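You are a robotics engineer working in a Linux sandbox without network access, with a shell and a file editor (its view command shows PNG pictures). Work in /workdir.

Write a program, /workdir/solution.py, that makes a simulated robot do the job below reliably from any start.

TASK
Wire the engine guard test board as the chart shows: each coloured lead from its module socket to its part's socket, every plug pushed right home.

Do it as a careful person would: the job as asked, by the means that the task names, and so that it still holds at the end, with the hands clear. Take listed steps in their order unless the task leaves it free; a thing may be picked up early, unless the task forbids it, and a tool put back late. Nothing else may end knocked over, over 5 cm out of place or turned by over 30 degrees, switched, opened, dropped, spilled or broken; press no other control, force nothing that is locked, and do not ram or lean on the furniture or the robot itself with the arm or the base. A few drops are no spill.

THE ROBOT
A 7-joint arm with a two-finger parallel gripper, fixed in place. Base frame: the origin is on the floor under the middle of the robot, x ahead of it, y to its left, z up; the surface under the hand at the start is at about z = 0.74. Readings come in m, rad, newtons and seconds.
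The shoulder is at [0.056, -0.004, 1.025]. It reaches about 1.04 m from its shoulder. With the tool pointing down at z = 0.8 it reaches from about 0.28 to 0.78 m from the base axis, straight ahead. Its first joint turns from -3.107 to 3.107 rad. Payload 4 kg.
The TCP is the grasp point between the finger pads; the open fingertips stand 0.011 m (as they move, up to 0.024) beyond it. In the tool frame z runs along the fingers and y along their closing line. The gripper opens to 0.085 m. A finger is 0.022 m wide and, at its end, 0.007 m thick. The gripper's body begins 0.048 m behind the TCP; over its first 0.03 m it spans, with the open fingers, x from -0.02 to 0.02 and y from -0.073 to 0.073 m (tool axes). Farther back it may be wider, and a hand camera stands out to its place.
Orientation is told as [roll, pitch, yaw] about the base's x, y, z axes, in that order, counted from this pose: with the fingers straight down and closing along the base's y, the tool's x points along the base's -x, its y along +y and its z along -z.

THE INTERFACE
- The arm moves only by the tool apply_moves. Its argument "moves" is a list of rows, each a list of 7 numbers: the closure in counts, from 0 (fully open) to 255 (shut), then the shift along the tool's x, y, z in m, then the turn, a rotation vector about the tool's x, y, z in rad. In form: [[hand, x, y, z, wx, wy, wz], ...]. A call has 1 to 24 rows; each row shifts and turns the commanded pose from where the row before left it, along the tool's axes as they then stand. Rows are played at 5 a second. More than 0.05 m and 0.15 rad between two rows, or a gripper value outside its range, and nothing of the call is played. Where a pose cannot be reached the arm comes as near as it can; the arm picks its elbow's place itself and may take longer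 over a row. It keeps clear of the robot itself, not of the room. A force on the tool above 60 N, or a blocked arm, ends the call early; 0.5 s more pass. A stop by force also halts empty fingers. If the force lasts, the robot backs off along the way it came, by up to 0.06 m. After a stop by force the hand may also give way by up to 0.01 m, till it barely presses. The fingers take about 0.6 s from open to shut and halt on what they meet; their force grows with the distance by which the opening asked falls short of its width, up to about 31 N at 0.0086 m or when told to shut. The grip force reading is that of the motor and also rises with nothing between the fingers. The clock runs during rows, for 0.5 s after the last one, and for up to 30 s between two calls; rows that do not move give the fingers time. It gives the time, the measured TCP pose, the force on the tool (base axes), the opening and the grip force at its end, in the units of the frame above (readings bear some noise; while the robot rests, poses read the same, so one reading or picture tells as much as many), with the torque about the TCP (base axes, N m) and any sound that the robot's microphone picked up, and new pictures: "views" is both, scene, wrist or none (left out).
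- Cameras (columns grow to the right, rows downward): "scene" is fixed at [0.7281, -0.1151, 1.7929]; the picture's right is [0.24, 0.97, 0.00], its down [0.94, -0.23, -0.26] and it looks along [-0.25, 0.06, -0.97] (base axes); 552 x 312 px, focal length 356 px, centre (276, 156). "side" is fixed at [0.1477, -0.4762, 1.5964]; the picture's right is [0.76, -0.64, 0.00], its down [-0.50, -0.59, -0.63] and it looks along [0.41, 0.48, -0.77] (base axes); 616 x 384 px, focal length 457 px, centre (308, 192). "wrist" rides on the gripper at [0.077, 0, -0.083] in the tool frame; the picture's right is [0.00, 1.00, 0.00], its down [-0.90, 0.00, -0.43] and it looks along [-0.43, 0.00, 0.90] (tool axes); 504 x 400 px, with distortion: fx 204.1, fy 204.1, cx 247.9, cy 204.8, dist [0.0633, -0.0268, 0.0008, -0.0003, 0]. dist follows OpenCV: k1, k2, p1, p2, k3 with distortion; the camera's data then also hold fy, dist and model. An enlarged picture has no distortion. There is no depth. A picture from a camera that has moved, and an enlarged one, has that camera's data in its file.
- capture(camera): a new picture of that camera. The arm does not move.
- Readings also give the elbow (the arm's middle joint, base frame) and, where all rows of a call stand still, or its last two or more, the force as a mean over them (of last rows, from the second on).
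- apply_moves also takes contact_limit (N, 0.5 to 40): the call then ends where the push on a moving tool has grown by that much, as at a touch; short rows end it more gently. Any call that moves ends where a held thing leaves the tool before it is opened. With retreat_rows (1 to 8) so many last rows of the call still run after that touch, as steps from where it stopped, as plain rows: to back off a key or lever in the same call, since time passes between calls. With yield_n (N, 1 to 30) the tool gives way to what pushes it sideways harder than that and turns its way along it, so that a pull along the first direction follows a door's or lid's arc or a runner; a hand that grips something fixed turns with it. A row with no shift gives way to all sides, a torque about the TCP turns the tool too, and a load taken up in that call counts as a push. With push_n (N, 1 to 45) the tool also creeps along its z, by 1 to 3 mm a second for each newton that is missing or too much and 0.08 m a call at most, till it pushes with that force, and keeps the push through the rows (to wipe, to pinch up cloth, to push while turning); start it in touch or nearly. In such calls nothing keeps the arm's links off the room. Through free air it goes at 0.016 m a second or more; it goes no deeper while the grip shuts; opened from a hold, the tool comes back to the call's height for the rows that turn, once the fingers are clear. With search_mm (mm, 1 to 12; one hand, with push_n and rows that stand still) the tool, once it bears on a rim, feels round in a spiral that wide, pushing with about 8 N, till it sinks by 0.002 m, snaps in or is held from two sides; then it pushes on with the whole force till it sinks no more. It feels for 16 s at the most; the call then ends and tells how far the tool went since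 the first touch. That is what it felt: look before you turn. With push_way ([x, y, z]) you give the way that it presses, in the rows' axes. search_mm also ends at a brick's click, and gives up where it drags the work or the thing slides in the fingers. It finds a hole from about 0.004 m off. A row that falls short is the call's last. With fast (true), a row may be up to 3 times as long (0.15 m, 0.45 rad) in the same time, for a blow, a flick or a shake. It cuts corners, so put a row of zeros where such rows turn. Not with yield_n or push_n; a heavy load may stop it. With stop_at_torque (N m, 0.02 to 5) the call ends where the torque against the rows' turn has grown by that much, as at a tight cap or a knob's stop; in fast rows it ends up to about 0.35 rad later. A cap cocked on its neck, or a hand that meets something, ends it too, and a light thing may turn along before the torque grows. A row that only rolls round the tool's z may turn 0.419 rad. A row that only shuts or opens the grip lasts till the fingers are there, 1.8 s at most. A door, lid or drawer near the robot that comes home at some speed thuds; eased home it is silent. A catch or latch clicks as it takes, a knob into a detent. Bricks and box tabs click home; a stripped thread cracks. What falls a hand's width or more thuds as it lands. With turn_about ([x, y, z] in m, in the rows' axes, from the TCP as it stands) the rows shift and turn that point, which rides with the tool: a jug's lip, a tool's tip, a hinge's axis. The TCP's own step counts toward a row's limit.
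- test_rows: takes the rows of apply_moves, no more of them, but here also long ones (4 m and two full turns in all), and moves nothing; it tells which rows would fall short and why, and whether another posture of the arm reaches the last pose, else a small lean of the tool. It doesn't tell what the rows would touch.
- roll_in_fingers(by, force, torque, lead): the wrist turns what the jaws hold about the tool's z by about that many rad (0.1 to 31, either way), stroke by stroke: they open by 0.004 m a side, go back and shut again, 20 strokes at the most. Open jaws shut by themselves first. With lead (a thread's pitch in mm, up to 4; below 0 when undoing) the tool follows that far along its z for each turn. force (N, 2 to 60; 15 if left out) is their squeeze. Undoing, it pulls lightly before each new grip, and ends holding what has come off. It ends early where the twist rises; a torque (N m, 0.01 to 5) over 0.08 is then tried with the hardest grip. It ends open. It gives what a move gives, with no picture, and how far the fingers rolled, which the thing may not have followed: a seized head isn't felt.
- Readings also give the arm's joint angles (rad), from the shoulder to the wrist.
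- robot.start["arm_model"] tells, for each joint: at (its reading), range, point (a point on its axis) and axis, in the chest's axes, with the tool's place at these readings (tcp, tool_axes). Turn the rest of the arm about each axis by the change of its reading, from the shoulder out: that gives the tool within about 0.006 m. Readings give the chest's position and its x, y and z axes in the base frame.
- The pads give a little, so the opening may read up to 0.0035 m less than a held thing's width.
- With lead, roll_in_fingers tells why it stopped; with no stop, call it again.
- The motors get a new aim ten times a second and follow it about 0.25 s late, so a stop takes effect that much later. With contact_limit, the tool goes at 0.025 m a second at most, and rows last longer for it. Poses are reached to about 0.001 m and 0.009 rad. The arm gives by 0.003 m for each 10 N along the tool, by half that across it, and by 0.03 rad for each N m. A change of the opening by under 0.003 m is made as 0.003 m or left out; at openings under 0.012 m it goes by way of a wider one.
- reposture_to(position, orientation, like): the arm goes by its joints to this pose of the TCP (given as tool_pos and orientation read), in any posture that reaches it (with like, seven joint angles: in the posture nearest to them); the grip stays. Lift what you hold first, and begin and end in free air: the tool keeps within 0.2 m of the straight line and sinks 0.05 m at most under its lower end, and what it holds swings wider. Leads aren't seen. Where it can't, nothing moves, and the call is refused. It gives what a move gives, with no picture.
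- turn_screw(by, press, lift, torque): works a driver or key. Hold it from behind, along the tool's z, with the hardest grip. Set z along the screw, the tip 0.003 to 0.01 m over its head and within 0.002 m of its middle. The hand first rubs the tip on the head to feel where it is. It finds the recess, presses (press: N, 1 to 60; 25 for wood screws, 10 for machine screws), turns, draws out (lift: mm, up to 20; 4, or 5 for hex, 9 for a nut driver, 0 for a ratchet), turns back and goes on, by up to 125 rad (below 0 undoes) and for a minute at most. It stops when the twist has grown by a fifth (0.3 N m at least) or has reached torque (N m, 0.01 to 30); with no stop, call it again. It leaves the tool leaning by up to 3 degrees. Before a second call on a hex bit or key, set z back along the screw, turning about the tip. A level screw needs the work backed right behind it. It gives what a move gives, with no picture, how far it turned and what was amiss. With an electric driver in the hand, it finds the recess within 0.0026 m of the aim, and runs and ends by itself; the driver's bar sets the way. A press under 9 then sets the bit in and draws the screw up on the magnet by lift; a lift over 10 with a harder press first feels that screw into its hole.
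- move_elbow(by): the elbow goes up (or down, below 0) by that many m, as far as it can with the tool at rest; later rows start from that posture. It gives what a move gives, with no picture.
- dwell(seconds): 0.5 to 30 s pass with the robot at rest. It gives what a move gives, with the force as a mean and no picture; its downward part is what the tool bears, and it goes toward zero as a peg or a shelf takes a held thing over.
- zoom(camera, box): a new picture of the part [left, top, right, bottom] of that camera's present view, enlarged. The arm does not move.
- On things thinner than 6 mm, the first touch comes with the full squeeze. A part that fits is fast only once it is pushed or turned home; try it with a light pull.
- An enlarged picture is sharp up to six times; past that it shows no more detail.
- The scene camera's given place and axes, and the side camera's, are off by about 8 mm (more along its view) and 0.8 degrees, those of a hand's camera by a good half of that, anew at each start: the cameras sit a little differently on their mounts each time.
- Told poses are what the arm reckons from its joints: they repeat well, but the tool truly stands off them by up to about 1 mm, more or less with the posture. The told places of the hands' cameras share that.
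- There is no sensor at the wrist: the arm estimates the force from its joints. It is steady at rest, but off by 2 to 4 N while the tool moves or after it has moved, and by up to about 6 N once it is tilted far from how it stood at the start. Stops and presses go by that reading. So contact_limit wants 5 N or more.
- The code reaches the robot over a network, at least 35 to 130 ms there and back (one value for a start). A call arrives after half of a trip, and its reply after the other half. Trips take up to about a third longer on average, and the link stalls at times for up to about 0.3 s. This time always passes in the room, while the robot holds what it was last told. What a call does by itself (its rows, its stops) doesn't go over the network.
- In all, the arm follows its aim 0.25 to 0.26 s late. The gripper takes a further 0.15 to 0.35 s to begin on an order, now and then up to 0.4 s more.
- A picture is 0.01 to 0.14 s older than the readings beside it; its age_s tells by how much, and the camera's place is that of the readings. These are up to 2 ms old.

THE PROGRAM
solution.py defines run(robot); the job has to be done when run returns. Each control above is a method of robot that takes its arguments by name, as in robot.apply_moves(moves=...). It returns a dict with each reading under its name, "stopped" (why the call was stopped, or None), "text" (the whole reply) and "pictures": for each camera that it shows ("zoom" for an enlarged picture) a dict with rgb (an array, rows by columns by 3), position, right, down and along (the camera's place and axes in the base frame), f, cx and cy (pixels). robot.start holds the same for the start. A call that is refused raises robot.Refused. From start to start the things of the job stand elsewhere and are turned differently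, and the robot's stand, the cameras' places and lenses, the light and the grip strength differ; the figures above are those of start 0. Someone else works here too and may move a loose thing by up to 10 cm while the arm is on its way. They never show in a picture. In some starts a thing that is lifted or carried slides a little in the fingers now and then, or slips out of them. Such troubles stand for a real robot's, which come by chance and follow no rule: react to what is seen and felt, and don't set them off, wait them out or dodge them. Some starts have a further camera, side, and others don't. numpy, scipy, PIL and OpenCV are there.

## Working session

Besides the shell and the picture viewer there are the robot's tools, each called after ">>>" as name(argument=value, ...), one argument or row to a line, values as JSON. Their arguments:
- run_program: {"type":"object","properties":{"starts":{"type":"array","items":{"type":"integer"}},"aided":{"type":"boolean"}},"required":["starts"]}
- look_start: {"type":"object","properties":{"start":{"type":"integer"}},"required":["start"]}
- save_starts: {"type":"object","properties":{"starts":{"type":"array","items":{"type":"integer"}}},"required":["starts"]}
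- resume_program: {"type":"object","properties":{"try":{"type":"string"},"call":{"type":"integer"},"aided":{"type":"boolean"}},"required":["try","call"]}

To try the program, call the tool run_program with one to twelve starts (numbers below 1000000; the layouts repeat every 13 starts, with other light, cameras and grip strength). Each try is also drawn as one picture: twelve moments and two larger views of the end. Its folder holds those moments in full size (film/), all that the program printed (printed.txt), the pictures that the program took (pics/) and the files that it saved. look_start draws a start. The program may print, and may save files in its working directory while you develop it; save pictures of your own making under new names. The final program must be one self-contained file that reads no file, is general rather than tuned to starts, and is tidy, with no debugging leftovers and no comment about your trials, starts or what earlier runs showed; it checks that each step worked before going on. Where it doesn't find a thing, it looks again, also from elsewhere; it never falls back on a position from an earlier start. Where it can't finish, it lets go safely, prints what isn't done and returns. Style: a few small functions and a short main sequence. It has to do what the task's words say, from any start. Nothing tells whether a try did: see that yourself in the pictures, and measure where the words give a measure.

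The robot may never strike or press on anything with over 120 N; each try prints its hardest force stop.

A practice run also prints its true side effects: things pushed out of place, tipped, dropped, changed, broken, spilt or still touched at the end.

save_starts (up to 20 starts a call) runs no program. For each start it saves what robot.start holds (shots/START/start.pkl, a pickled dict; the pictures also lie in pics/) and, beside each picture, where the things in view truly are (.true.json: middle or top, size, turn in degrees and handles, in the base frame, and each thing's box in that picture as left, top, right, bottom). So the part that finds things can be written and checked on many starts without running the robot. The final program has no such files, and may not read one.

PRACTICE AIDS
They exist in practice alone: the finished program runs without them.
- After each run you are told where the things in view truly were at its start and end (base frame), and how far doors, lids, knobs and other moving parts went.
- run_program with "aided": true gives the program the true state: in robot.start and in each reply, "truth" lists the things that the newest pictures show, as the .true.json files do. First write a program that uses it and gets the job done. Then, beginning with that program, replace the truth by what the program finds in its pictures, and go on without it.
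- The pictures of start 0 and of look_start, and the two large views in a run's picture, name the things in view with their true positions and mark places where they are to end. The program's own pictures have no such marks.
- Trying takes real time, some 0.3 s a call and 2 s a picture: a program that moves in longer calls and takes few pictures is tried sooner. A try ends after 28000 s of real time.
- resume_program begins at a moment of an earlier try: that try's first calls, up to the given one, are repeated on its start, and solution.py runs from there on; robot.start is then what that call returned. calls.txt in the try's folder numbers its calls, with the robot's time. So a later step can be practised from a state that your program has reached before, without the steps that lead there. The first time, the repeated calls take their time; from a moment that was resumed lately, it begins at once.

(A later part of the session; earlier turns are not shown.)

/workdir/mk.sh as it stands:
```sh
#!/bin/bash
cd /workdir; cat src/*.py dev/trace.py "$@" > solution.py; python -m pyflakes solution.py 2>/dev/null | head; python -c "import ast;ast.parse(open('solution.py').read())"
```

```bash
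cd /workdir && cat src/g*.py dev/trace.py
```

```text
# ---------------------------------------------------------------- handling

def holds(arm, grasp):
    return grasp.thickness[0] < arm.width < grasp.thickness[1]


def close_and_lift(arm, grasp):
    """Tells whether the fingers then hold a thing of the right thickness."""
    arm.open_to(0.0)
    if not holds(arm, grasp):
        arm.open_to(RELEASE_OPENING)
    arm.go(grasp.tool.moved(0.03 * UP), step=0.006, rest=0, bearing=True)
    arm.go(grasp.tool.moved(HOVER * UP), step=0.02)
    return holds(arm, grasp)


def take(arm, grasp, goals):
    """Goes to a grasp and, unless the fingers land on something, takes it; tells whether it is held."""
    arm.go(*goals)
    arm.open_to(grasp.opening)
    arm.go(grasp.tool.moved(0.02 * UP), step=0.02, rest=2)
    free = arm.force
    arm.go(grasp.tool, step=0.005, rest=2, bearing=True)
    if (arm.force - free)[2] < 12:
        return close_and_lift(arm, grasp)
    let_go(arm, grasp.opening)
    return False


def take_again(arm, bench, colour, plan):
    """Sets the held plug down and takes it at a slant, while the barely opened fingers keep the cord from turning it.
    Gives the new grasp or None."""
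    tool, plug = plan.again.tool, plan.again.tool.times(plan.again.held)
    arm.go(plan.end, step=0.015, rest=2, bearing=True)
    arm.open_to(CAGE_OPENING)
    arm.play(swing(bench, arm.aim, tool) + [tool] * 2)
    shape = Silhouette(bench, arm.zoom(plug.point(PLUG_MIDDLE), 0.08), colour)
    grasp = plan.again._replace(tool=tool.moved(slid_by(shape, plug) * plug.axes[:, 2]))
    arm.go(grasp.tool, step=0.004, rest=2, bearing=True)
    return grasp if close_and_lift(arm, grasp) else None


def carry(arm, plan):
    """Takes what is held through a plan's poses; gives up where the lead catches on something or slips away."""
    for pose in plan.onward:
        may_tauten = pose.at[2] > arm.aim.at[2] + 0.15 or len(plan.onward) == 2
        if not arm.go(pose, step=0.03, **({"contact_limit": 12} if may_tauten else {})) or not holds(arm, plan.grasp):
            return False
    return True


def let_go(arm, opening):
    arm.open_to(opening)
    arm.go(arm.aim.moved(0.07 * UP), step=0.02)


def set_down(arm, tool):
    arm.go(tool, step=0.015, rest=2, bearing=True)
    let_go(arm, 0.03)


def lay_aside(arm, bench, plan):
    """Lays what is held on a free part of the table near where it came from, or failing that sets it down where it is."""
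    for tool in itertools.islice(layings(bench, plan.grasp, plan.tether), 15):
        over = tool.moved(HOVER * UP)
        if all(bench.bare.hand_room(pose, 0.03) > 0.02 for pose in path([arm.aim, over], 0.04)) and arm.can([over, tool]):
            if arm.go(over, step=0.025, contact_limit=15):
                return set_down(arm, tool)
            break
    set_down(arm, arm.aim.moved((0.025 - bench.ground().hand_room(arm.aim, 0.03)) * UP))


def pushes(arm, home, start, most, count):
    """Pushes down towards `home` in short steps with up to about `most` N, giving way to sideways forces,
    which would jam the pin. Yields the height left and the force after each."""
    free, shift = arm.force, start * UP
    for step in range(count):
        arm.go(home.moved(shift + 0.0007 * level(2.4 * step) * (step > 4)), step=0.004, rest=2, bearing=True)
        gap, push = arm.pose.at - home.at, arm.force - free
        yield gap[2], push[2]
        shift += (0.00015 * push - 0.6 * gap) * [1, 1, 0] * (push[2] > 4) - 0.0025 * UP * (push[2] < most)


def start_pin(arm, seat, held):
    """Puts the held plug's pin into its socket as far as it goes lightly, feeling round for the hole if need be."""
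    sideways = unit(np.cross(UP, seat.times(held.inverse()).axes[:, 1]))
    for x, y in FEELING:
        home, touch = seat.moved(x * sideways + y * np.cross(UP, sideways)).times(held.inverse()), 0.0
        arm.go(home.moved(0.025 * UP), step=0.015, rest=2)
        for out, force in pushes(arm, home, 0.0135, 14, 10):
            touch = max(touch, out * (force > 4))
            if out < 0.002 or (out < 0.0075 and force > 7) or (out > 0.0155 and force > 9):
                break
        if out < 0.0085 or out < touch - 0.004:
            arm.go(arm.pose, step=0.004, bearing=True)
            return True
        arm.go(home.moved(0.025 * UP), step=0.01, rest=0, bearing=True)
    return False


def press_home(arm, bench, socket):
    """Presses firmly on the plug in a socket with the shut fingers; tells whether it is home. One that has
    clicked in may feel a little high, as a cord can lie on it."""
    top, tips = bench.holes[socket] + PLUG_LENGTH * UP, fingertip(0.0) * UP
    home = next(itertools.chain(leaning_poses(top, tips, lean_and_spin(arm.aim)[1]), leaning_poses(top, tips, 0.0)))
    arm.go(home.moved(0.07 * UP))
    arm.open_to(0.0)
    arm.go(home.moved(0.02 * UP), step=0.02, rest=2)
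    for gap, force in pushes(arm, home, -0.004, 47, 18):
        low = gap < (0.003 if "snap" in arm.heard or socket in bench.plugged else 0.001)
        if gap < -0.002 or arm.reading["stopped"] or (force > 22 and (low or gap > 0.012)):
            break
    arm.go(home.moved(HOVER * UP), step=0.02)
    return low and gap > -0.002


def park(arm, bench):
    """Brings the open hand back over the table's near side, and the arm into its plain posture."""
    arm.open_to(WIDE_OPEN)
    goals = bench and route(arm, bench, PARKED)
    if not (goals and arm.go(*goals)):
        shift = PARKED.at - arm.aim.at
        arm.play([arm.aim.moved(shift * [t ** 2, t ** 2, 2 * t - t ** 2]) for t in np.linspace(0.05, 1, 20)])
    arm.repose(PARKED)


def plug_in(arm, bench, socket, plan):
    """Puts the held plug into its socket and presses it home; where it doesn't go in, it is laid aside."""
    arm.heard.clear()
    if not start_pin(arm, plan.seat, plan.grasp.held):
        arm.go(arm.aim.moved(HOVER * UP), step=0.02)
        return lay_aside(arm, bench, plan)
    let_go(arm, RELEASE_OPENING)
    if press_home(arm, bench, socket):
        bench.plugged[socket] = plan.seat
    else:
        bench.unseated[bench.wiring[socket]] = [plan.seat.point(PLUG_MIDDLE)]


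def deliver(arm, bench, socket, plan):
    """Carries out a plan from the moment that its grasp is held."""
    if not carry(arm, plan):
        if arm.width > CORD_GRIP[0]:
            lay_aside(arm, bench, plan)
    elif plan.seat:
        plug_in(arm, bench, socket, plan)
    elif not plan.again:
        set_down(arm, plan.end)
    elif grasp := take_again(arm, bench, bench.wiring[socket], plan):
        onward, _ = first_passable(arm, bench, seat_plans(bench, socket, grasp, plan.tether))
        deliver(arm, bench, socket, onward or Plan(0.0, grasp, [], grasp.tool, plan.tether))


def work_on(arm, bench, socket, rng):
    """One step towards a plug that is home in this socket."""
    colour, anchored = bench.wiring[socket], bench.partner(socket) in bench.plugged
    seen = find_plugs(arm, bench, colour, 1 if anchored else 2)
    park(arm, bench)
    plan, goals = first_passable(arm, bench, plug_plans(bench, socket, seen, rng))
    if not plan and anchored:
        bench.unseated[colour] = [bench.plugged.pop(bench.partner(socket)).point(PLUG_MIDDLE)]
    elif not plan:
        plan, goals = first_passable(arm, bench, cord_plans(arm, bench, socket, rng))
    if plan and take(arm, plan.grasp, goals):
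        bench.unseated.pop(colour, None)
        deliver(arm, bench, socket, plan)
        bench.racked = {hole: c for hole, c in bench.racked.items() if c != colour}
        bench.last_seen[colour] = [plan.tether] + [arm.aim.at] * (socket not in bench.plugged)


def check_all(arm, bench):
    """Presses on each wired plug once more and strikes off any that is no longer home."""
    for _ in range(2):
        arm.heard.clear()
        for socket in sorted(bench.plugged):
            if not press_home(arm, bench, socket):
                bench.unseated[bench.wiring[socket]] = [bench.plugged.pop(socket).point(PLUG_MIDDLE)]
        if "pop" not in arm.heard:
            break


def next_socket(bench, steps):
    """The socket to work on: the parts' row first, leads near the robot first, but none on top of another lead;
    one that is begun goes on, till it has taken many steps."""
    def rank(socket):
        colour = bench.wiring[socket]
        nearness = min([bench.board.local(place)[0] for place in bench.last_seen[colour]], default=1.0)
        loose = [place for i in PART_SOCKETS if i not in bench.plugged and i != socket for place in bench.last_seen[bench.wiring[i]]]
        covers = socket in PART_SOCKETS and any(np.linalg.norm(lane(bench, socket) - place, axis=1).min() < 0.08 for place in loose)
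        return steps[socket] // 4 + 1.5 * (socket in MODULE_SOCKETS), steps[socket] % 4 == 0, nearness + 0.1 * covers

    return min((i for i in range(len(SOCKETS)) if i not in bench.plugged
                and (i in PART_SOCKETS or bench.partner(i) in bench.plugged)), key=rank)


def wire_all(arm, bench):
    rng, steps = np.random.default_rng(0), np.zeros(len(SOCKETS), int)
    for tile in TILES:
        view = survey(arm, bench, tile)
        for colour in COLOURS if view else ():
            bench.last_seen[colour] += [p for p in blobs(bench, view, colour)[:2] if bench.fixtures[0].distance(p) > 0.013]
    while len(bench.plugged) < len(SOCKETS) and steps.sum() < MOST_STEPS:
        socket = next_socket(bench, steps)
        steps[socket] += 1
        work_on(arm, bench, socket, rng)
        if len(bench.plugged) == len(SOCKETS):
            check_all(arm, bench)
        park(arm, bench)


def find_bench(arm):
    """The bench with its board measured and its chart read, or None."""
    board = spot_board(arm)
    board, views = fit_board(arm, board) if board else (None, None)
    bench = board and Bench(board, views)
    if bench:
        bench.wiring = read_chart(arm, bench)
    return bench if bench and bench.wiring else None


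def run(robot):
    arm = Arm(robot)
    park(arm, None)
    bench = find_bench(arm) or find_bench(arm)
    if bench is None:
        print("Not done: the board or its chart could not be made out, so nothing is wired.")
        return park(arm, None)
    wire_all(arm, bench)
    for socket, colour in enumerate(bench.wiring):
        if socket not in bench.plugged:
            print(f"Not done: the {colour} lead isn't home in its {'part' if socket in PART_SOCKETS else 'module'} socket.")


# ---- tracing
import pickle,time,traceback
LOG=open('log.txt','w'); SHEET=[]; DATA=[]; G={}
def say(*a): print(f"[{G['arm'].reading['clock']:.0f}]" if 'arm' in G else '',*a,file=LOG,flush=True)
def plain(o):
    if isinstance(o,View): return pack(o)
    if isinstance(o,Frame): return tuple(o)
    if isinstance(o,dict): return {k:plain(v) for k,v in o.items()}
    if isinstance(o,(list,tuple)): return [plain(v) for v in o]
    return o
def pack(v):
    d=plain(vars(v)); d['rgb']=cv2.imencode('.jpg',v.rgb[...,::-1],[cv2.IMWRITE_JPEG_QUALITY,97,cv2.IMWRITE_JPEG_SAMPLING_FACTOR,cv2.IMWRITE_JPEG_SAMPLING_FACTOR_444])[1]; return d
def loc(p): return ','.join(str(int(round(x*1000))) for x in G['bench'].board.local(p))
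def add(im,tag):
    im=cv2.resize(im,(375,300),interpolation=cv2.INTER_AREA); cv2.putText(im,f"{G['arm'].reading['clock']:.0f} {tag}",(3,14),0,.5,(0,255,255),1); SHEET.append(im)
    cv2.imwrite(f'm{len(SHEET):03d}.jpg',im[...,::-1])
def outside(tag,point=None,span=.95):
    arm=G['arm']; c=arm.robot.start['pictures']['scene']; point=G['bench'].board.point([-.1,0,0]) if point is None else point
    x,y,z=camera_frame(c).local(point); u,v=c['cx']+c['f']*x/z,c['cy']+c['f']*y/z; h=c['f']*span/z/2
    H,W=c['rgb'].shape[:2]
    add(arm.robot.zoom(camera='scene',box=[int(max(0,u-h)),int(max(0,v-h*.8)),int(min(W,u+h)),int(min(H,v+h*.8))])['pictures']['zoom']['rgb'],tag)
class Spy:
    def __init__(s,r): s.r,s.start,s.Refused,s.n=r,r.start,r.Refused,0
    def __getattr__(s,k):
        def call(**kw):
            s.n+=1
            try: out=getattr(s.r,k)(**kw)
            except s.r.Refused as e: say('  REFUSED',k,e); raise
            if out.get('truth'): G['truth']=out['truth']
            if k=='apply_moves':
                notes=[l for l in out['text'].split('\n') if 'heard' in l or 'reach' in l or 'short' in l]
                if out['stopped'] or notes: say('   !',out['stopped'] or '',[n[:150] for n in notes],'F',out['force'],'w',out['gripper_width'])
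                G.setdefault('trail',[]).append((round(out['tool_pos'][2]*1000,1),round(out.get('mean force',out['force'])[2]),round(float(np.hypot(*out['force'][:2])))))
            return out
        return call
def wrap(name,after=None,before=None):
    f=globals()[name]
    def g(*a,**k):
        if before: before(*a)
        G['trail']=[]
        r=f(*a,**k)
        if after: after(r,*a)
        return r
    globals()[name]=g
def ang(x): return int(round(np.degrees(x)))
def desc(p): return f"{loc(p.at)} tilt{ang(np.arccos(-p.axes[2,2]))} pin{ang(heading(p.axes[:,2]))} slv{ang(heading(p.axes[:,0]))}/{ang(np.arcsin(p.axes[2,0]))}"
def a_bench(b,arm):
    if b: G['bench']=b; say('bench',np.round(b.board.at,4),np.round(arm.mount_error,4),b.wiring); DATA.append(('bench',plain([b.board,b.chart,b.grey,b.wiring,arm.mount_error])))
wrap('find_bench',a_bench)
wrap('work_on',lambda r,arm,b,s,rng:(say('  ->','HOME' if s in b.plugged else 'not yet'),outside(f'after {s} {b.wiring[s]}')),lambda arm,b,s,rng:say(f'== socket {s} {b.wiring[s]} call {arm.robot.n}'))
_cv=close_views
def close_views(*a):
    G['views']=_cv(*a); return G['views']
def a_ex(s,arm,b,c,place,known):
    say('  examine',c,loc(place),len(G['views']),s and (desc(s.plug)+' standing'*bool(s.standing))); DATA.append(('examine',arm.reading['clock'],c,place,plain(G['views']),plain(known),s and plain(s.plug)))
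wrap('examine',a_ex)
def a_cg(r,b,clouds,c,rng):
    say('  cord grasps',len(r),{k:len(v) for k,v in clouds.items() if len(v)}); DATA.append(('cord',G['arm'].reading['clock'],c,plain(G['views']),clouds))
    if r:
        v=G['views'][0]; im=v.rgb.copy()
        for q in v.project(clouds[c]): cv2.circle(im,(int(q[0]),int(q[1])),0,(255,0,255),-1)
        for q in v.project(r[0].tool.point([[0,y,.024] for y in(-.012,.012)])): cv2.circle(im,(int(q[0]),int(q[1])),4,(0,255,0),-1)
        add(im,'cord')
wrap('cord_grasps',a_cg)
def a_fp(r,arm,b,plans):
    p=r[0]; G['plan']=p
    if not p: return say('  no plan')
    g=p.grasp; l,sp=lean_and_spin(g.tool)
    say(f"  plan {'insert' if p.seat else 'lay'} {'cord'*(g.thickness==CORD_GRIP)}{'again'*bool(p.again)} cost{p.cost:.0f} at {loc(g.tool.at)} lean{ang(np.linalg.norm(l))} spin{ang(sp)} slant{ang(np.arctan2(g.held.axes[0,2],g.held.axes[2,2]))} open{g.opening}",p.seat and f'sleeve{ang(heading(p.seat.axes[:,0]))}' or '')
wrap('first_passable',a_fp)
def a_take(r,arm,g,goals):
    say('  take',r,arm.width,'' if r else G['trail'][-6:])
    if not r: add(arm.zoom(g.tool.at,.15).rgb,'missed')
wrap('take',a_take)
wrap('carry',lambda r,arm,p:say('  carry',r,arm.width,loc(arm.pose.at)))
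def b_sp(arm,seat,held):
    v=arm.zoom(arm.pose.times(held).point([0,0,-.005]),.075); im=v.rgb.copy(); P=arm.pose.times(held)
    for q in v.project(np.r_[outline(P.at[None],P.axes[None],v.camera.at)[0][0],P.point([PIN_TIP])]): cv2.circle(im,(int(q[0]),int(q[1])),2,(0,255,0),-1)
    add(im,'held')
def a_sl(r,shape,plug):
    v=shape.view; im=v.rgb.copy(); P=plug.moved(r*plug.axes[:,2]); say(f'  slid {r*1000:.1f} w',G['arm'].width,'F',G['arm'].force,np.round(G['arm'].reading['joint angles'],1))
    for q in v.project(np.r_[outline(P.at[None],P.axes[None],v.camera.at)[0][0],P.point([PIN_TIP])]): cv2.circle(im,(int(q[0]),int(q[1])),2,(0,255,0),-1)
    add(im,f'slid {r*1000:.1f}'); DATA.append(('slid',G['arm'].reading['clock'],plain(v),plain(plug)))
wrap('slid_by',a_sl)
wrap('take_again',lambda r,arm,b,c,p:say('  again',bool(r),arm.width,desc(p.again.tool.times(p.again.held))))
def a_sp(r,arm,seat,held):
    z=seat.times(held.inverse()).at[2]*1000
    say('  start_pin',r,' '.join(f'{a-z:.0f}/{f}/{l}' for a,f,l in G['trail'] if a-z<26))
    if not r or len(G['trail'])>14: add(arm.zoom(seat.at,.08).rgb,f'pin {r}')
wrap('start_pin',a_sp,b_sp)
def a_ph(r,arm,b,s):
    z=(b.holes[s][2]+PLUG_LENGTH+fingertip(0))*1000
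    say('  press',s,r,' '.join(f'{a-z:.1f}/{f}/{l}' for a,f,l in G['trail'] if a-z<22))
    if not r: add(arm.zoom(b.holes[s],.1).rgb,'press failed')
wrap('press_home',a_ph)
wrap('set_down',lambda r,arm,t:say('  laid at',loc(t.at),'pin',ang(heading(t.axes@G['plan'].grasp.held.axes[:,2])),'slv',ang(heading(t.axes@G['plan'].grasp.held.axes[:,0]))))
def a_in(r,arm,b):
    say('checked',len(b.plugged)); park(arm,b); [add(v.rgb,'end') for v in _cv(arm,b,b.holes[:12].mean(0)+.015*UP,.36,.3)]
wrap('check_all',a_in,lambda *a:say('== inspect'))
def b_ns(b,steps):
    if not steps.sum(): say('seen',{c:[loc(p) for p in ps] for c,ps in b.last_seen.items()},b.racked)
wrap('next_socket',None,b_ns)
_run=run; _init=Arm.__init__
def init(self,robot): _init(self,robot); G['arm']=self
Arm.__init__=init
def run(robot):
    try: _run(Spy(robot))
    except Exception: say(traceback.format_exc()); print(traceback.format_exc()[-600:])
    finally:
        say('end'); pickle.dump(DATA,open('data.pkl','wb'))
        if 'bench' in G: print('plugged',len(G['bench'].plugged),'clock',G['arm'].reading['clock'])
```

```bash
cd /workdir && ./mk.sh /tmp/few.py && tail -12 solution.py
```

```text
def run(robot):
    try: _run(Spy(robot))
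    except Exception: say(traceback.format_exc()); print(traceback.format_exc()[-600:])
    finally:
        say('end'); pickle.dump(DATA,open('data.pkl','wb'))
        if 'bench' in G: print('plugged',len(G['bench'].plugged),'clock',G['arm'].reading['clock'])
MOST_STEPS=3; LAY_COST=-30
_ns=next_socket
def next_socket(b,steps):
    loose=[i for i in PART_SOCKETS if i not in b.plugged and b.wiring[i] not in b.racked.values()]
    done=[b.partner(i) for i in b.plugged if b.partner(i) not in b.plugged]
    return done[0] if done else min(loose,key=lambda i:(steps[i]%4==0,min([b.board.local(p)[0] for p in b.last_seen[b.wiring[i]]],default=1))) if loose else _ns(b,steps)
```

>>> run_program(
  starts=[13,15,19,22,17,21],
  aided=true,
)

```text
start 13: the program ran to its end; ended at 596 s after 357 calls; force stops 0; side effects: none; picture: runs/018_start13/film.png
truly, at the start (base frame, m): green test lead middle [0.416, 0.11, 0.745]; green test plug middle [0.324, 0.171, 0.747], turned 17.0 degrees; green test plug middle [0.407, 0.061, 0.746], turned -127.0 degrees; black test lead middle [0.643, 0.21, 0.761]; black test plug middle [0.589, 0.177, 0.77], turned 90.0 degrees; black test plug middle [0.632, 0.145, 0.748], turned -84.0 degrees; blue test lead middle [0.694, 0.256, 0.752]; blue test plug middle [0.673, 0.177, 0.77], turned 90.0 degrees; blue test plug middle [0.715, 0.177, 0.77], turned 90.0 degrees; yellow test lead middle [0.526, -0.376, 0.752]; yellow test plug middle [0.505, -0.297, 0.77], turned -90.0 degrees; yellow test plug middle [0.547, -0.297, 0.77], turned -90.0 degrees; red test lead middle [0.597, -0.317, 0.765]; red test plug middle [0.589, -0.268, 0.769], turned 74.0 degrees; red test plug middle [0.631, -0.297, 0.77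], turned -90.0 degrees; white test lead middle [0.714, -0.365, 0.751]
truly, at the end (base frame, m): green test lead middle [0.463, 0.013, 0.78]; green test plug middle [0.355, 0.094, 0.75], turned -26.0 degrees; green test plug middle [0.548, -0.036, 0.775], turned -117.0 degrees; black test lead middle [0.643, 0.21, 0.761]; black test plug middle [0.589, 0.177, 0.77], turned 90.0 degrees; black test plug middle [0.632, 0.145, 0.748], turned -84.0 degrees; blue test lead middle [0.694, 0.256, 0.752]; blue test plug middle [0.673, 0.177, 0.77], turned 90.0 degrees; blue test plug middle [0.715, 0.177, 0.77], turned 90.0 degrees; yellow test lead middle [0.526, -0.376, 0.752]; yellow test plug middle [0.505, -0.297, 0.77], turned -90.0 degrees; yellow test plug middle [0.547, -0.297, 0.77], turned -90.0 degrees; red test lead middle [0.597, -0.317, 0.765]; red test plug middle [0.589, -0.268, 0.769], turned 74.0 degrees; red test plug middle [0.631, -0.297, 0.77], turned -90.0 degrees; white test lead middle [0.714, -0.365, 0.751]
Not done: the yellow lead isn't home in its module socket.
Not done: the green lead isn't home in its module socket.
Not done: the white lead isn't home in its module socket.
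Not done: the red lead isn't home in its module socket.
Not done: the blue lead isn't home in its module socket.
Not done: the black lead isn't home in its module socket.
Not done: the yellow lead isn't home in its part socket.
Not done: the white lead isn't home in its part socket.
Not done: the blue lead isn't home in its part socket.
Not done: the red lead isn't home in its part socket.
Not done: the black lead isn't home in its part socket.
plugged 1 clock 596.2

start 15: the program ran to its end; ended at 475 s after 272 calls; force stops 0; side effects: none; picture: runs/018_start15/film.png
truly, at the start (base frame, m): green test lead middle [0.537, 0.253, 0.751]; green test plug middle [0.487, 0.186, 0.746], turned -35.0 degrees; green test plug middle [0.597, 0.227, 0.77], turned 90.0 degrees; black test lead middle [0.693, 0.254, 0.758]; black test plug middle [0.639, 0.227, 0.77], turned 90.0 degrees; black test plug middle [0.67, 0.189, 0.748], turned -75.0 degrees; blue test lead middle [0.702, 0.266, 0.759]; blue test plug middle [0.709, 0.184, 0.752], turned 93.0 degrees; blue test plug middle [0.765, 0.227, 0.77], turned 90.0 degrees; yellow test lead middle [0.514, -0.285, 0.752]; yellow test plug middle [0.432, -0.301, 0.747], turned -34.0 degrees; yellow test plug middle [0.491, -0.194, 0.746], turned -106.0 degrees; red test lead middle [0.66, -0.326, 0.752]; red test plug middle [0.639, -0.247, 0.77], turned -90.0 degrees; red test plug middle [0.681, -0.247, 0.77], turned -90.0 degrees; white test lead middle [0.771, -0.306, 0.754]
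truly, at the end (base frame, m): green test lead middle [0.537, 0.253, 0.751]; green test plug middle [0.487, 0.186, 0.746], turned -35.0 degrees; green test plug middle [0.597, 0.227, 0.77], turned 90.0 degrees; black test lead middle [0.693, 0.254, 0.758]; black test plug middle [0.639, 0.227, 0.77], turned 90.0 degrees; black test plug middle [0.67, 0.189, 0.748], turned -75.0 degrees; blue test lead middle [0.702, 0.266, 0.759]; blue test plug middle [0.709, 0.184, 0.752], turned 93.0 degrees; blue test plug middle [0.765, 0.227, 0.77], turned 90.0 degrees; yellow test lead middle [0.36, 0.085, 0.753]; yellow test plug middle [0.336, -0.035, 0.751], turned 75.0 degrees; yellow test plug middle [0.315, 0.21, 0.749], turned -79.0 degrees; red test lead middle [0.66, -0.326, 0.752]; red test plug middle [0.639, -0.247, 0.77], turned -90.0 degrees; red test plug middle [0.681, -0.247, 0.77], turned -90.0 degrees; white test lead middle [0.771, -0.306, 0.754]
Not done: the yellow lead isn't home in its module socket.
Not done: the green lead isn't home in its module socket.
Not done: the white lead isn't home in its module socket.
Not done: the red lead isn't home in its module socket.
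Not done: the blue lead isn't home in its module socket.
Not done: the black lead isn't home in its module socket.
Not done: the yellow lead isn't home in its part socket.
Not done: the white lead isn't home in its part socket.
Not done: the green lead isn't home in its part socket.
Not done: the blue lead isn't home in its part socket.
Not done: the red lead isn't home in its part socket.
Not done: the black lead isn't home in its part socket.
plugged 0 clock 475.4

start 19: the program ran to its end; ended at 532 s after 317 calls; force stops 0; side effects: none; picture: runs/018_start19/film.png
truly, at the start (base frame, m): green test lead middle [0.398, -0.063, 0.748]; green test plug middle [0.331, -0.011, 0.746], turned -94.0 degrees; green test plug middle [0.404, 0.026, 0.747], turned -74.0 degrees; black test lead middle [0.61, 0.206, 0.752]; black test plug middle [0.589, 0.127, 0.77], turned 90.0 degrees; black test plug middle [0.631, 0.127, 0.77], turned 90.0 degrees; blue test lead middle [0.694, 0.206, 0.752]; blue test plug middle [0.673, 0.127, 0.77], turned 90.0 degrees; blue test plug middle [0.715, 0.127, 0.77], turned 90.0 degrees; yellow test lead middle [0.538, -0.379, 0.759]; yellow test plug middle [0.441, -0.358, 0.747], turned 17.0 degrees; yellow test plug middle [0.552, -0.307, 0.747], turned -102.0 degrees; red test lead middle [0.628, -0.372, 0.762]; red test plug middle [0.589, -0.347, 0.77], turned -90.0 degrees; red test plug middle [0.627, -0.311, 0.746], turned 81.0 degrees; white test lead middle [0.678, -0.368, 0.76]
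truly, at the end (base frame, m): green test lead middle [0.514, -0.039, 0.786]; green test plug middle [0.62, -0.041, 0.775], turned 179.0 degrees; green test plug middle [0.545, -0.081, 0.775], turned 176.0 degrees; black test lead middle [0.61, 0.206, 0.752]; black test plug middle [0.589, 0.127, 0.77], turned 90.0 degrees; black test plug middle [0.631, 0.127, 0.77], turned 90.0 degrees; blue test lead middle [0.694, 0.206, 0.752]; blue test plug middle [0.673, 0.127, 0.77], turned 90.0 degrees; blue test plug middle [0.715, 0.127, 0.77], turned 90.0 degrees; yellow test lead middle [0.429, 0.041, 0.789]; yellow test plug middle [0.535, 0.02, 0.782], turned -152.0 degrees; yellow test plug middle [0.363, 0.09, 0.749], turned -38.0 degrees; red test lead middle [0.628, -0.372, 0.762]; red test plug middle [0.589, -0.347, 0.77], turned -90.0 degrees; red test plug middle [0.627, -0.311, 0.746], turned 81.0 degrees; white test lead middle [0.678, -0.368, 0.76]
Not done: the yellow lead isn't home in its module socket.
Not done: the white lead isn't home in its module socket.
Not done: the red lead isn't home in its module socket.
Not done: the blue lead isn't home in its module socket.
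Not done: the black lead isn't home in its module socket.
Not done: the yellow lead isn't home in its part socket.
Not done: the white lead isn't home in its part socket.
Not done: the blue lead isn't home in its part socket.
Not done: the red lead isn't home in its part socket.
Not done: the black lead isn't home in its part socket.
plugged 2 clock 532.1

start 22: the program ran to its end; ended at 368 s after 212 calls; force stops 0; side effects: none; picture: runs/018_start22/film.png
truly, at the start (base frame, m): green test lead middle [0.477, 0.113, 0.777]; green test plug middle [0.426, 0.105, 0.746], turned -83.0 degrees; green test plug middle [0.549, 0.133, 0.746], turned 108.0 degrees; black test lead middle [0.597, 0.217, 0.761]; black test plug middle [0.608, 0.142, 0.747], turned 64.0 degrees; black test plug middle [0.631, 0.177, 0.77], turned 90.0 degrees; blue test lead middle [0.735, 0.155, 0.774]; blue test plug middle [0.67, 0.138, 0.752], turned 79.0 degrees; blue test plug middle [0.748, 0.253, 0.747], turned -85.0 degrees; yellow test lead middle [0.425, -0.216, 0.744]; yellow test plug middle [0.373, -0.233, 0.746], turned -136.0 degrees; yellow test plug middle [0.408, -0.157, 0.748], turned 75.0 degrees; red test lead middle [0.61, -0.376, 0.752]; red test plug middle [0.589, -0.297, 0.77], turned -90.0 degrees; red test plug middle [0.631, -0.297, 0.77], turned -90.0 degrees; white test lead middle [0.729, -0.324, 0.766]
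truly, at the end (base frame, m): green test lead middle [0.483, 0.124, 0.777]; green test plug middle [0.429, 0.109, 0.746], turned -59.0 degrees; green test plug middle [0.549, 0.134, 0.746], turned 108.0 degrees; black test lead middle [0.597, 0.217, 0.761]; black test plug middle [0.608, 0.142, 0.747], turned 64.0 degrees; black test plug middle [0.631, 0.177, 0.77], turned 90.0 degrees; blue test lead middle [0.735, 0.155, 0.774]; blue test plug middle [0.67, 0.138, 0.752], turned 79.0 degrees; blue test plug middle [0.748, 0.253, 0.747], turned -85.0 degrees; yellow test lead middle [0.446, 0.128, 0.767]; yellow test plug middle [0.546, 0.078, 0.775], turned -154.0 degrees; yellow test plug middle [0.333, 0.212, 0.746], turned -71.0 degrees; red test lead middle [0.61, -0.376, 0.752]; red test plug middle [0.589, -0.297, 0.77], turned -90.0 degrees; red test plug middle [0.631, -0.297, 0.77], turned -90.0 degrees; white test lead middle [0.729, -0.324, 0.766]
Not done: the yellow lead isn't home in its module socket.
Not done: the green lead isn't home in its module socket.
Not done: the white lead isn't home in its module socket.
Not done: the red lead isn't home in its module socket.
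Not done: the blue lead isn't home in its module socket.
Not done: the black lead isn't home in its module socket.
Not done: the white lead isn't home in its part socket.
Not done: the green lead isn't home in its part socket.
Not done: the blue lead isn't home in its part socket.
Not done: the red lead isn't home in its part socket.
Not done: the black lead isn't home in its part socket.
plugged 1 clock 368.1

start 17: the program ran to its end; ended at 493 s after 304 calls; force stops 0; side effects: none; picture: runs/018_start17/film.png
truly, at the start (base frame, m): green test lead middle [0.526, 0.356, 0.752]; green test plug middle [0.505, 0.277, 0.77], turned 90.0 degrees; green test plug middle [0.547, 0.277, 0.77], turned 90.0 degrees; black test lead middle [0.638, 0.324, 0.756]; black test plug middle [0.589, 0.277, 0.77], turned 90.0 degrees; black test plug middle [0.648, 0.238, 0.748], turned 73.0 degrees; blue test lead middle [0.689, 0.367, 0.749]; blue test plug middle [0.673, 0.278, 0.77], turned 90.0 degrees; blue test plug middle [0.759, 0.309, 0.747], turned 116.0 degrees; yellow test lead middle [0.526, -0.276, 0.752]; yellow test plug middle [0.505, -0.197, 0.77], turned -90.0 degrees; yellow test plug middle [0.547, -0.197, 0.77], turned -90.0 degrees; red test lead middle [0.61, -0.276, 0.752]; red test plug middle [0.589, -0.197, 0.77], turned -90.0 degrees; red test plug middle [0.631, -0.197, 0.77], turned -90.0 degrees; white test lead middle [0.747, -0.156, 0.782]
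truly, at the end (base frame, m): green test lead middle [0.526, 0.356, 0.752]; green test plug middle [0.505, 0.277, 0.77], turned 90.0 degrees; green test plug middle [0.547, 0.277, 0.77], turned 90.0 degrees; black test lead middle [0.638, 0.324, 0.756]; black test plug middle [0.589, 0.277, 0.77], turned 90.0 degrees; black test plug middle [0.648, 0.238, 0.748], turned 73.0 degrees; blue test lead middle [0.689, 0.367, 0.749]; blue test plug middle [0.673, 0.278, 0.77], turned 90.0 degrees; blue test plug middle [0.759, 0.309, 0.747], turned 116.0 degrees; yellow test lead middle [0.526, -0.276, 0.752]; yellow test plug middle [0.505, -0.197, 0.77], turned -90.0 degrees; yellow test plug middle [0.547, -0.197, 0.77], turned -90.0 degrees; red test lead middle [0.61, -0.276, 0.752]; red test plug middle [0.589, -0.197, 0.77], turned -90.0 degrees; red test plug middle [0.631, -0.197, 0.77], turned -90.0 degrees; white test lead middle [0.284, 0.012, 0.749]
Not done: the yellow lead isn't home in its module socket.
Not done: the green lead isn't home in its module socket.
Not done: the white lead isn't home in its module socket.
Not done: the red lead isn't home in its module socket.
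Not done: the blue lead isn't home in its module socket.
Not done: the black lead isn't home in its module socket.
Not done: the yellow lead isn't home in its part socket.
Not done: the white lead isn't home in its part socket.
Not done: the green lead isn't home in its part socket.
Not done: the blue lead isn't home in its part socket.
Not done: the red lead isn't home in its part socket.
Not done: the black lead isn't home in its part socket.
plugged 0 clock 493.2

start 21: the program ran to its end; ended at 409 s after 231 calls; force stops 0; side effects: none; picture: runs/018_start21/film.png
truly, at the start (base frame, m): green test lead middle [0.517, 0.25, 0.749]; green test plug middle [0.445, 0.205, 0.746], turned -23.0 degrees; green test plug middle [0.547, 0.177, 0.77], turned 90.0 degrees; black test lead middle [0.61, 0.256, 0.751]; black test plug middle [0.589, 0.177, 0.77], turned 90.0 degrees; black test plug middle [0.631, 0.177, 0.77], turned 90.0 degrees; blue test lead middle [0.67, 0.203, 0.762]; blue test plug middle [0.7, 0.139, 0.746], turned 74.0 degrees; blue test plug middle [0.755, 0.241, 0.747], turned -165.0 degrees; yellow test lead middle [0.447, -0.303, 0.749]; yellow test plug middle [0.408, -0.251, 0.746], turned 108.0 degrees; yellow test plug middle [0.547, -0.297, 0.77], turned -90.0 degrees; red test lead middle [0.61, -0.376, 0.752]; red test plug middle [0.589, -0.297, 0.77], turned -90.0 degrees; red test plug middle [0.631, -0.297, 0.77], turned -90.0 degrees; white test lead middle [0.706, -0.307, 0.761]
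truly, at the end (base frame, m): green test lead middle [0.517, 0.25, 0.749]; green test plug middle [0.445, 0.205, 0.746], turned -23.0 degrees; green test plug middle [0.547, 0.177, 0.77], turned 90.0 degrees; black test lead middle [0.61, 0.256, 0.751]; black test plug middle [0.589, 0.177, 0.77], turned 90.0 degrees; black test plug middle [0.631, 0.177, 0.77], turned 90.0 degrees; blue test lead middle [0.67, 0.203, 0.762]; blue test plug middle [0.7, 0.139, 0.746], turned 74.0 degrees; blue test plug middle [0.755, 0.241, 0.747], turned -165.0 degrees; yellow test lead middle [0.308, 0.056, 0.751]; yellow test plug middle [0.292, 0.187, 0.749], turned -140.0 degrees; yellow test plug middle [0.392, -0.033, 0.75], turned -158.0 degrees; red test lead middle [0.61, -0.376, 0.752]; red test plug middle [0.589, -0.297, 0.77], turned -90.0 degrees; red test plug middle [0.631, -0.297, 0.77], turned -90.0 degrees; white test lead middle [0.706, -0.307, 0.761]
Not done: the yellow lead isn't home in its module socket.
Not done: the green lead isn't home in its module socket.
Not done: the white lead isn't home in its module socket.
Not done: the red lead isn't home in its module socket.
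Not done: the blue lead isn't home in its module socket.
Not done: the black lead isn't home in its module socket.
Not done: the yellow lead isn't home in its part socket.
Not done: the white lead isn't home in its part socket.
Not done: the green lead isn't home in its part socket.
Not done: the blue lead isn't home in its part socket.
Not done: the red lead isn't home in its part socket.
Not done: the black lead isn't home in its part socket.
plugged 0 clock 409.1
```

```bash
cd /workdir; for s in 13 15 19 22 17 21; do echo "#### $s"; grep -v "^\[[0-9]*\] \(bench\|seen\)" runs/018_start$s/log.txt | cut -c1-230; done
```

```text
#### 13
[72] == socket 8 green call 42
[92]   examine green -205,127,-20 4 -196,122,-24 tilt90 pin-37 slv-127/-10
[111]   examine green -288,225,-19 4 -292,234,-24 tilt90 pin107 slv17/8
[118]   plan lay again cost-52 at -215,136,-6 lean0 spin-37 slant90 open0.03 
[135]   take True 0.0131 
[155]   carry True 0.0131 -208,275,63
[162]   slid 2.5 w 0.0179 F [ 0.9 -1.8  0.4] [ 1.8  1.2  0.9  2.1  0.1  0.3 -1.9]
[169]   again True 0.0134 -188,263,-23 tilt90 pin-30 slv-120/-10
[169]   plan insert  cost2 at -212,277,-5 lean52 spin-30 slant38 open0.018 sleeve157
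[184]   carry True 0.0131 -64,11,96
[195]   start_pin True 25/1/1 14/0/3 12/3/2 10/5/2 8/4/2 6/6/3 5/10/4 5/1/1
[206]    !  ['heard: snap'] F [-1.5, 0.8, 14.1] w 0.0
[213]   press 8 True 19.6/2/0 3.9/16/2 0.5/15/2 -0.5/17/2 -0.5/21/3 -0.5/25/3
[213]   -> HOME
[223] == socket 1 green call 126
[242]   examine green -287,52,-19 4 -288,44,-24 tilt73 pin-91 slv2/-7
[250]   plan lay again cost-52 at -288,63,-3 lean17 spin-91 slant90 open0.03 
[268]   take True 0.0131 
[273]   carry True 0.0131 -279,120,61
[279]   slid 2.5 w 0.0179 F [ 0.5 -0.3  1.8] [ 1.3  1.1  0.8  1.9 -0.1  1.  -2.2]
[286]   again True 0.0134 -282,96,-23 tilt90 pin-100 slv-10/-7
[286]   plan insert  cost2 at -277,124,-5 lean52 spin-100 slant38 open0.018 sleeve-180
[302]   carry True 0.0134 17,86,96
[360]   start_pin False 24/1/1 21/12/3 25/0/1 25/-1/2 20/13/1 26/0/2 25/0/1 21/12/3 25/1/1 25/2/2 21/12/1 25/-1/1 25/1/1 21/14/3 25/0/2 25/0/2 17/8/1 17/11/1 25/-1/0 26/1/1 21/13/4 25/-1/1 25/0/1 20/11/2 25/0/2 26/1/1 20/13/1 25/-
[383]   laid at -274,145,-2 pin -110 slv -20
[383]   -> not yet
[393] == socket 1 green call 226
[415]   examine green -272,115,-19 4 -275,107,-24 tilt90 pin-100 slv-10/23
[422]   plan lay again cost-52 at -270,130,-6 lean0 spin-100 slant90 open0.03 
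[440]   take True 0.0131 
[444]   carry True 0.0131 -257,179,62
[451]   slid 6.0 w 0.0176 F [1.8 0.9 0.5] [ 1.1  1.1  0.5  1.6  0.   1.3 -2.5]
[458]   again True 0.0134 -265,157,-23 tilt90 pin-110 slv-20/23
[458]   plan insert  cost2 at -256,180,-5 lean52 spin-110 slant38 open0.018 sleeve-180
[473]   carry True 0.0131 8,85,96
[565]   start_pin False 25/1/1 15/4/1 14/7/2 13/10/1 11/10/1 11/14/2 11/18/3 11/17/1 11/17/1 11/17/2 11/17/2 24/1/2 24/1/2 14/5/3 14/8/3 13/11/2 13/15/2 13/19/1 13/20/2 13/19/4 13/18/3 13/18/2 13/17/5 25/1/2 25/0/1 19/12/1 25/0/2 
[586]   laid at -252,184,-2 pin -120 slv -31
[586]   -> not yet
[596] end
#### 15
[75] == socket 6 yellow call 42
[92]   examine yellow -173,-180,-19 4 -163,-181,-24 tilt90 pin-16 slv-106/-7
[106]   examine yellow -235,-292,-19 4 -229,-285,-24 tilt90 pin56 slv-34/8
[114]   plan lay again cost-53 at -186,-174,-6 lean0 spin-16 slant90 open0.03 
[130]   take True 0.0131 
[153]   carry True 0.0131 -226,-1,61
[160]   slid 13.0 w 0.0179 F [ 0.2  0.9 -0.3] [ 1.3  1.2  0.9  2.3  0.2  0.1 -2.1]
[169]   again False 0.0239 -213,-22,-23 tilt90 pin-60 slv-150/-7
[169]   -> not yet
[171]    !  ['heard: thud'] F [0.2, 0.5, 2.1] w 0.0851
[177] == socket 6 yellow call 101
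[195]   examine yellow -160,-93,-20 4 -159,-103,-24 tilt90 pin-97 slv173/39
[210]   examine yellow -293,57,-19 4 -286,54,-24 tilt90 pin-34 slv-124/18
[217]   plan lay again cost-52 at -306,67,-6 lean0 spin-34 slant90 open0.03 
[234]   take True 0.0136 
[256]   carry True 0.0131 -223,-2,63
[263]   slid 5.0 w 0.0179 F [-1.5  0.3 -1.3] [ 1.3  1.2  0.9  2.1  0.1  0.4 -2. ]
[270]   again True 0.0131 -215,-23,-23 tilt90 pin-70 slv-160/18
[270]   plan insert  cost3 at -224,1,-5 lean52 spin-70 slant38 open0.018 sleeve174
[282]   carry True 0.0131 -67,124,96
[342]   start_pin False 25/1/1 21/15/5 25/1/1 25/1/1 21/13/5 25/0/1 25/1/1 21/14/5 25/1/1 25/1/1 21/14/5 26/1/0 25/1/1 21/14/4 25/1/1 26/1/0 17/8/3 17/13/3 24/1/1 25/2/2 21/14/4 25/1/1 25/1/1 21/14/3 25/1/1 25/2/0 21/14/4 25/2/0 2
[360]   laid at -217,6,-2 pin -100 slv 171
[360]   -> not yet
[368] == socket 6 yellow call 212
[385]   examine yellow -217,-18,-19 4 -220,-26,-24 tilt74 pin-121 slv165/45
[400]   examine yellow -265,182,-21 4 -286,182,-24 tilt90 pin-177 slv-87/-5
[406]   plan lay again cost-53 at -208,-6,-5 lean4 spin-121 slant70 open0.03 
[425]   take True 0.0131 
[450]   carry True 0.0131 -291,-22,63
[456]   slid -1.5 w 0.0179 F [ 0.3  0.6 -0.2] [ 0.4  1.1  0.3  1.6  0.2  1.3 -2.7]
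[464]   again False 0.0239 -311,-39,-23 tilt90 pin-140 slv130/47
[464]   -> not yet
[475] end
#### 19
[76] == socket 8 green call 42
[94]   examine green -212,138,-20 4 -202,142,-23 tilt90 pin16 slv-74/3
[109]   examine green -283,103,-19 4 -274,104,-23 tilt90 pin-4 slv-94/-11
[115]   plan lay again cost-52 at -225,136,-5 lean0 spin16 slant90 open0.03 
[132]   take True 0.0132 
[151]   carry True 0.0132 -187,255,62
[157]   slid 1.5 w 0.0177 F [-0.3 -0.4 -0.5] [ 1.8  1.2  1.   2.3 -0.1  0.  -1.7]
[164]   again True 0.0132 -168,243,-23 tilt90 pin-30 slv-120/3
[164]   plan insert  cost2 at -193,258,-5 lean52 spin-30 slant38 open0.018 sleeve157
[178]   carry True 0.0132 -68,12,95
[189]   start_pin True 24/1/2 15/4/2 14/8/2 13/11/3 9/7/1 8/10/2 7/14/4 7/2/2
[205]    !  ['heard: snap'] F [-5.5, 2.2, 31.2] w 0.0
[209]   press 8 True 19.3/0/1 5.7/19/5 5.6/22/4 4.9/25/4 4.9/29/5 4.3/34/5 -0.3/32/6
[209]   -> HOME
[216]   REFUSED reposture_to it found no way there; nothing moved
[216] == socket 1 green call 125
[232]   examine green -309,12,-19 4 -308,21,-24 tilt87 pin84 slv-6/-6
[243]   plan lay again cost-48 at -311,-6,-3 lean32 spin84 slant55 open0.03 
[260]   take True 0.0135 
[265]   carry True 0.0135 -300,-64,63
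[272]   slid 2.5 w 0.018 F [-0.6  2.9  0.6] [-1.1  1.  -0.2  1.7 -0.3  1.2  2.8]
[279]   again True 0.0132 -300,-36,-23 tilt90 pin90 slv0/-6
[279]   plan insert  cost2 at -300,-64,-5 lean52 spin90 slant38 open0.018 sleeve-180
[296]   carry True 0.0132 17,52,96
[308]   start_pin True 25/3/2 14/3/1 13/5/2 12/7/1 12/10/1 8/8/1 6/9/0 6/12/1 6/2/1
[324]    !  ['heard: snap'] F [-0.8, 2.3, 27.3] w 0.0
[328]   press 1 True 19.5/1/1 5.7/16/1 5.4/19/2 5.3/23/2 4.2/26/2 4.1/28/2 -0.2/29/2
[328]   -> HOME
[336] == socket 6 yellow call 195
[354]   examine yellow -173,-252,-19 4 -176,-244,-24 tilt89 pin107 slv18/8
[370]   examine yellow -62,-191,-19 4 -52,-192,-24 tilt88 pin-11 slv-101/3
[377]   plan lay again cost-52 at -169,-266,-5 lean1 spin107 slant90 open0.03 
[395]   take True 0.0132 
[419]   carry True 0.0132 -214,-19,62
[425]   slid 5.0 w 0.018 F [0.8 1.3 1.8] [-0.8  1.2 -0.3  1.3 -0.1  1.5  2.7]
[432]   again True 0.0141 -227,2,-23 tilt90 pin120 slv30/8
[432]   plan insert  cost2 at -214,-20,-5 lean52 spin120 slant38 open0.018 sleeve157
[445]   carry True 0.0141 -69,125,96
[509]   start_pin True 25/0/1 24/20/3 25/0/0 25/0/2 24/20/2 25/0/1 25/1/1 17/11/3 25/0/1 24/1/2 23/19/4 26/1/2 25/1/1 23/19/2 25/0/1 25/0/2 23/17/4 25/-1/2 25/0/2 22/15/3 25/1/0 25/1/1 22/15/3 26/0/2 25/0/2 20/14/3 26/0/1 26/0/1 1
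[523]   press 6 False 20.4/0/2 -4.1/1/1
[523]   -> not yet
[532] end
#### 22
[87] == socket 6 yellow call 49
[106]   examine yellow -239,-164,-20 4 -230,-173,-24 tilt91 pin-46 slv-135/-10
[125]   examine yellow -201,-102,-20 4 -208,-101,-24 tilt91 pin165 slv75/14
[133]   plan lay again cost-52 at -247,-156,-5 lean1 spin-46 slant90 open0.03 
[151]   take True 0.0131 
[173]   carry True 0.0131 -222,-1,64
[180]   slid 6.0 w 0.0181 F [-0.3 -1.8  1.2] [ 1.2  1.2  0.8  2.2  0.2  0.4 -2.1]
[187]   again True 0.0137 -218,-24,-23 tilt90 pin-80 slv-170/-10
[187]   plan insert  cost2 at -222,1,-5 lean52 spin-80 slant38 open0.018 sleeve157
[199]   carry True 0.0137 -64,123,96
[216]   start_pin True 25/1/2 16/6/1 13/6/1 12/9/1 12/13/1 12/18/2 12/19/2 12/18/1 12/18/2 12/18/2 12/14/2 12/0/2
[228]    !  ['heard: snap'] F [-4.7, 1.2, 15.8] w 0.0
[234]   press 6 True 19.4/1/3 4.8/18/5 0.1/15/5 0.1/20/6 0.0/23/7
[234]   -> HOME
[242] == socket 0 yellow call 134
[262]   examine yellow -304,152,-19 4 -313,149,-24 tilt90 pin-164 slv-74/-10
[271]   plan lay  cost-43 at -290,155,-5 lean0 spin16 slant-90 open0.03 
[287]   take True 0.0131 
[293]   carry True 0.0131 -295,219,64
[299]   laid at -295,219,-1 pin -120 slv -30
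[299]   -> not yet
[306] == socket 0 yellow call 173
[326]   examine yellow -296,212,-19 4 -304,207,-24 tilt89 pin-142 slv-51/-10
[333]   plan lay  cost-44 at -286,222,-6 lean1 spin38 slant-90 open0.03 
[349]   take True 0.0131 
[355]   carry True 0.0131 -257,279,63
[361]   laid at -257,279,-2 pin -110 slv -20
[361]   -> not yet
[368] end
#### 17
[83] == socket 7 white call 46
[98]   examine white 178,-268,-20 4 173,-275,-24 tilt89 pin-140 slv130/-9
[111]   examine white 80,-209,-19 4 60,-202,-20 tilt97 pin161 slv71/-3
[118]   no plan
[134]   cord grasps 82 {'white': 1037, 'red': 2041, 'black': 126}
[134]   plan lay cord cost-3 at 107,-173,22 lean0 spin35 slant90 open0.024 
[149]   take True 0.002 
[171]   carry True 0.002 -199,-89,61
[177]   laid at -200,-90,-4 pin 60 slv 0
[177]   -> not yet
[183] == socket 7 white call 111
[203]   examine white -229,-132,-20 4 -214,-148,-24 tilt90 pin-51 slv-141/46
[221]   examine white -301,54,-19 4 -293,59,-24 tilt90 pin27 slv-63/-10
[230]   plan lay again cost-50 at -307,51,-4 lean20 spin27 slant110 open0.03 
[247]   take True 0.0133 
[268]   carry True 0.0133 -320,-112,66
[275]   slid 6.0 w 0.0184 F [-3.1  0.   0.6] [-1.8  1.3 -1.   2.2  0.5  0.7  1.8]
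[282]   again True 0.0136 -315,-97,-23 tilt90 pin70 slv-20/-10
[282]   plan insert  cost2 at -324,-120,-5 lean52 spin70 slant38 open0.018 sleeve157
[298]   carry True 0.0136 -64,66,96
[309]   start_pin True 24/1/2 14/1/2 11/1/2 8/0/2 6/1/2 6/7/4 6/11/5 6/1/2
[323]   press 7 False 19.8/-1/1 -4.1/0/1
[323]   -> not yet
[331] == socket 7 white call 193
[344]   examine white -60,84,14 4 -59,73,6 tilt78 pin-127 slv143/5
[359]   examine white 111,-187,-21 4 None
[374]   examine white 124,-10,-20 4 None
[386]   examine white 120,-36,-20 4 None
[398]   examine white 115,-63,-20 4 None
[417]   examine white -219,141,-20 4 -226,146,-24 tilt89 pin156 slv-114/23
[423]   plan lay again cost-53 at -43,94,28 lean8 spin-127 slant70 open0.03 
[442]   take True 0.0133 
[467]   carry True 0.0133 -227,-101,63
[474]   slid 8.5 w 0.018 F [ 1.1  0.2 -1.4] [ 0.4  1.1  0.4  1.6  0.1  1.3 -2.6]
[483]   again False 0.0241 -251,-119,-23 tilt90 pin-140 slv130/5
[483]   -> not yet
[493] end
#### 21
[73] == socket 6 yellow call 42
[94]   examine yellow -198,-195,-19 4 -206,-198,-24 tilt90 pin-162 slv108/-9
[114]   examine yellow -63,-232,9 4 -63,-232,-6 tilt0 pin28 slv-92/0 standing
[121]   plan lay again cost-51 at -69,-233,24 lean55 spin-167 slant55 open0.03 
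[143]   take True 0.0133 
[170]   carry True 0.0133 -189,-3,63
[177]   slid 15.5 w 0.0179 F [-3.1 -1.9  0.2] [-1.3  1.1 -0.5  2.2 -1.2  0.4  3.1]
[186]   again False 0.0239 -171,21,-23 tilt90 pin50 slv140/14
[186]   -> not yet
[193] == socket 6 yellow call 107
[212]   examine yellow -171,47,-19 4 -177,57,-24 tilt90 pin126 slv-144/7
[234]   examine yellow -292,259,-19 4 -290,250,-24 tilt90 pin-79 slv-169/-11
[243]   plan lay again cost-53 at -295,274,-6 lean0 spin-79 slant90 open0.03 
[261]   take True 0.0133 
[282]   carry True 0.0133 -164,379,63
[288]   slid 12.5 w 0.0179 F [-1.2 -1.2 -0.8] [ 1.   1.2 -0.1  1.1  0.7  1.6 -2.6]
[297]   again False 0.0239 -155,357,-23 tilt90 pin-70 slv-160/-11
[297]   -> not yet
[306] == socket 6 yellow call 171
[322]   examine yellow -166,339,-20 4 -170,332,-24 tilt89 pin-129 slv142/27
[338]   examine yellow -341,188,-19 4 -337,197,-24 tilt90 pin68 slv158/11
[346]   plan lay again cost-49 at -343,180,-3 lean20 spin68 slant110 open0.03 
[364]   take True 0.0133 
[385]   carry True 0.0133 -222,-12,65
[392]   slid 15.5 w 0.0185 F [-2.3 -1.7  0.2] [-1.7  1.3 -0.9  2.3  0.4  0.2  1.6]
[401]   again False 0.0239 -211,1,-23 tilt90 pin50 slv140/11
[401]   -> not yet
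[409] end
```

```bash
cd /workdir && cat sheet.py && python - <<'E'
import cv2,glob,numpy as np
ims=[]
for s in (13,15,19):
    for f in sorted(glob.glob(f'runs/018_start{s}/m*.jpg')):
        im=cv2.imread(f); cv2.putText(im,str(s),(340,290),0,.6,(0,0,255),2); ims.append(im)
print(len(ims))
def sheet(ims,name):
    ims=ims+[np.zeros_like(ims[0])]*(-len(ims)%4)
    cv2.imwrite(name,np.vstack([np.hstack(ims[i:i+4]) for i in range(0,len(ims),4)]))
sheet(ims[:16],'my/a.png'); sheet(ims[16:32],'my/b.png')
E
```

```text
import sys,glob,cv2,numpy as np
fs=[]
for a in sys.argv[1:]:
    r,*k=a.split(':'); f=sorted(glob.glob(f'/workdir/runs/{r}/m[0-9]*.jpg'))
    if k and ',' in k[0]: f=[f[int(i)-1] for i in k[0].split(',') if i]
    elif k: lo,hi=k[0].split('-'); f=f[int(lo or 1)-1:int(hi) if hi else None]
    fs+=f
M=np.zeros(((len(fs)+3)//4*300,1500,3),np.uint8)
for k,f in enumerate(fs): M[k//4*300:k//4*300+300,k%4*375:k%4*375+375]=cv2.imread(f)
cv2.imwrite('/workdir/my/a.png',M); print(len(fs))
30
```

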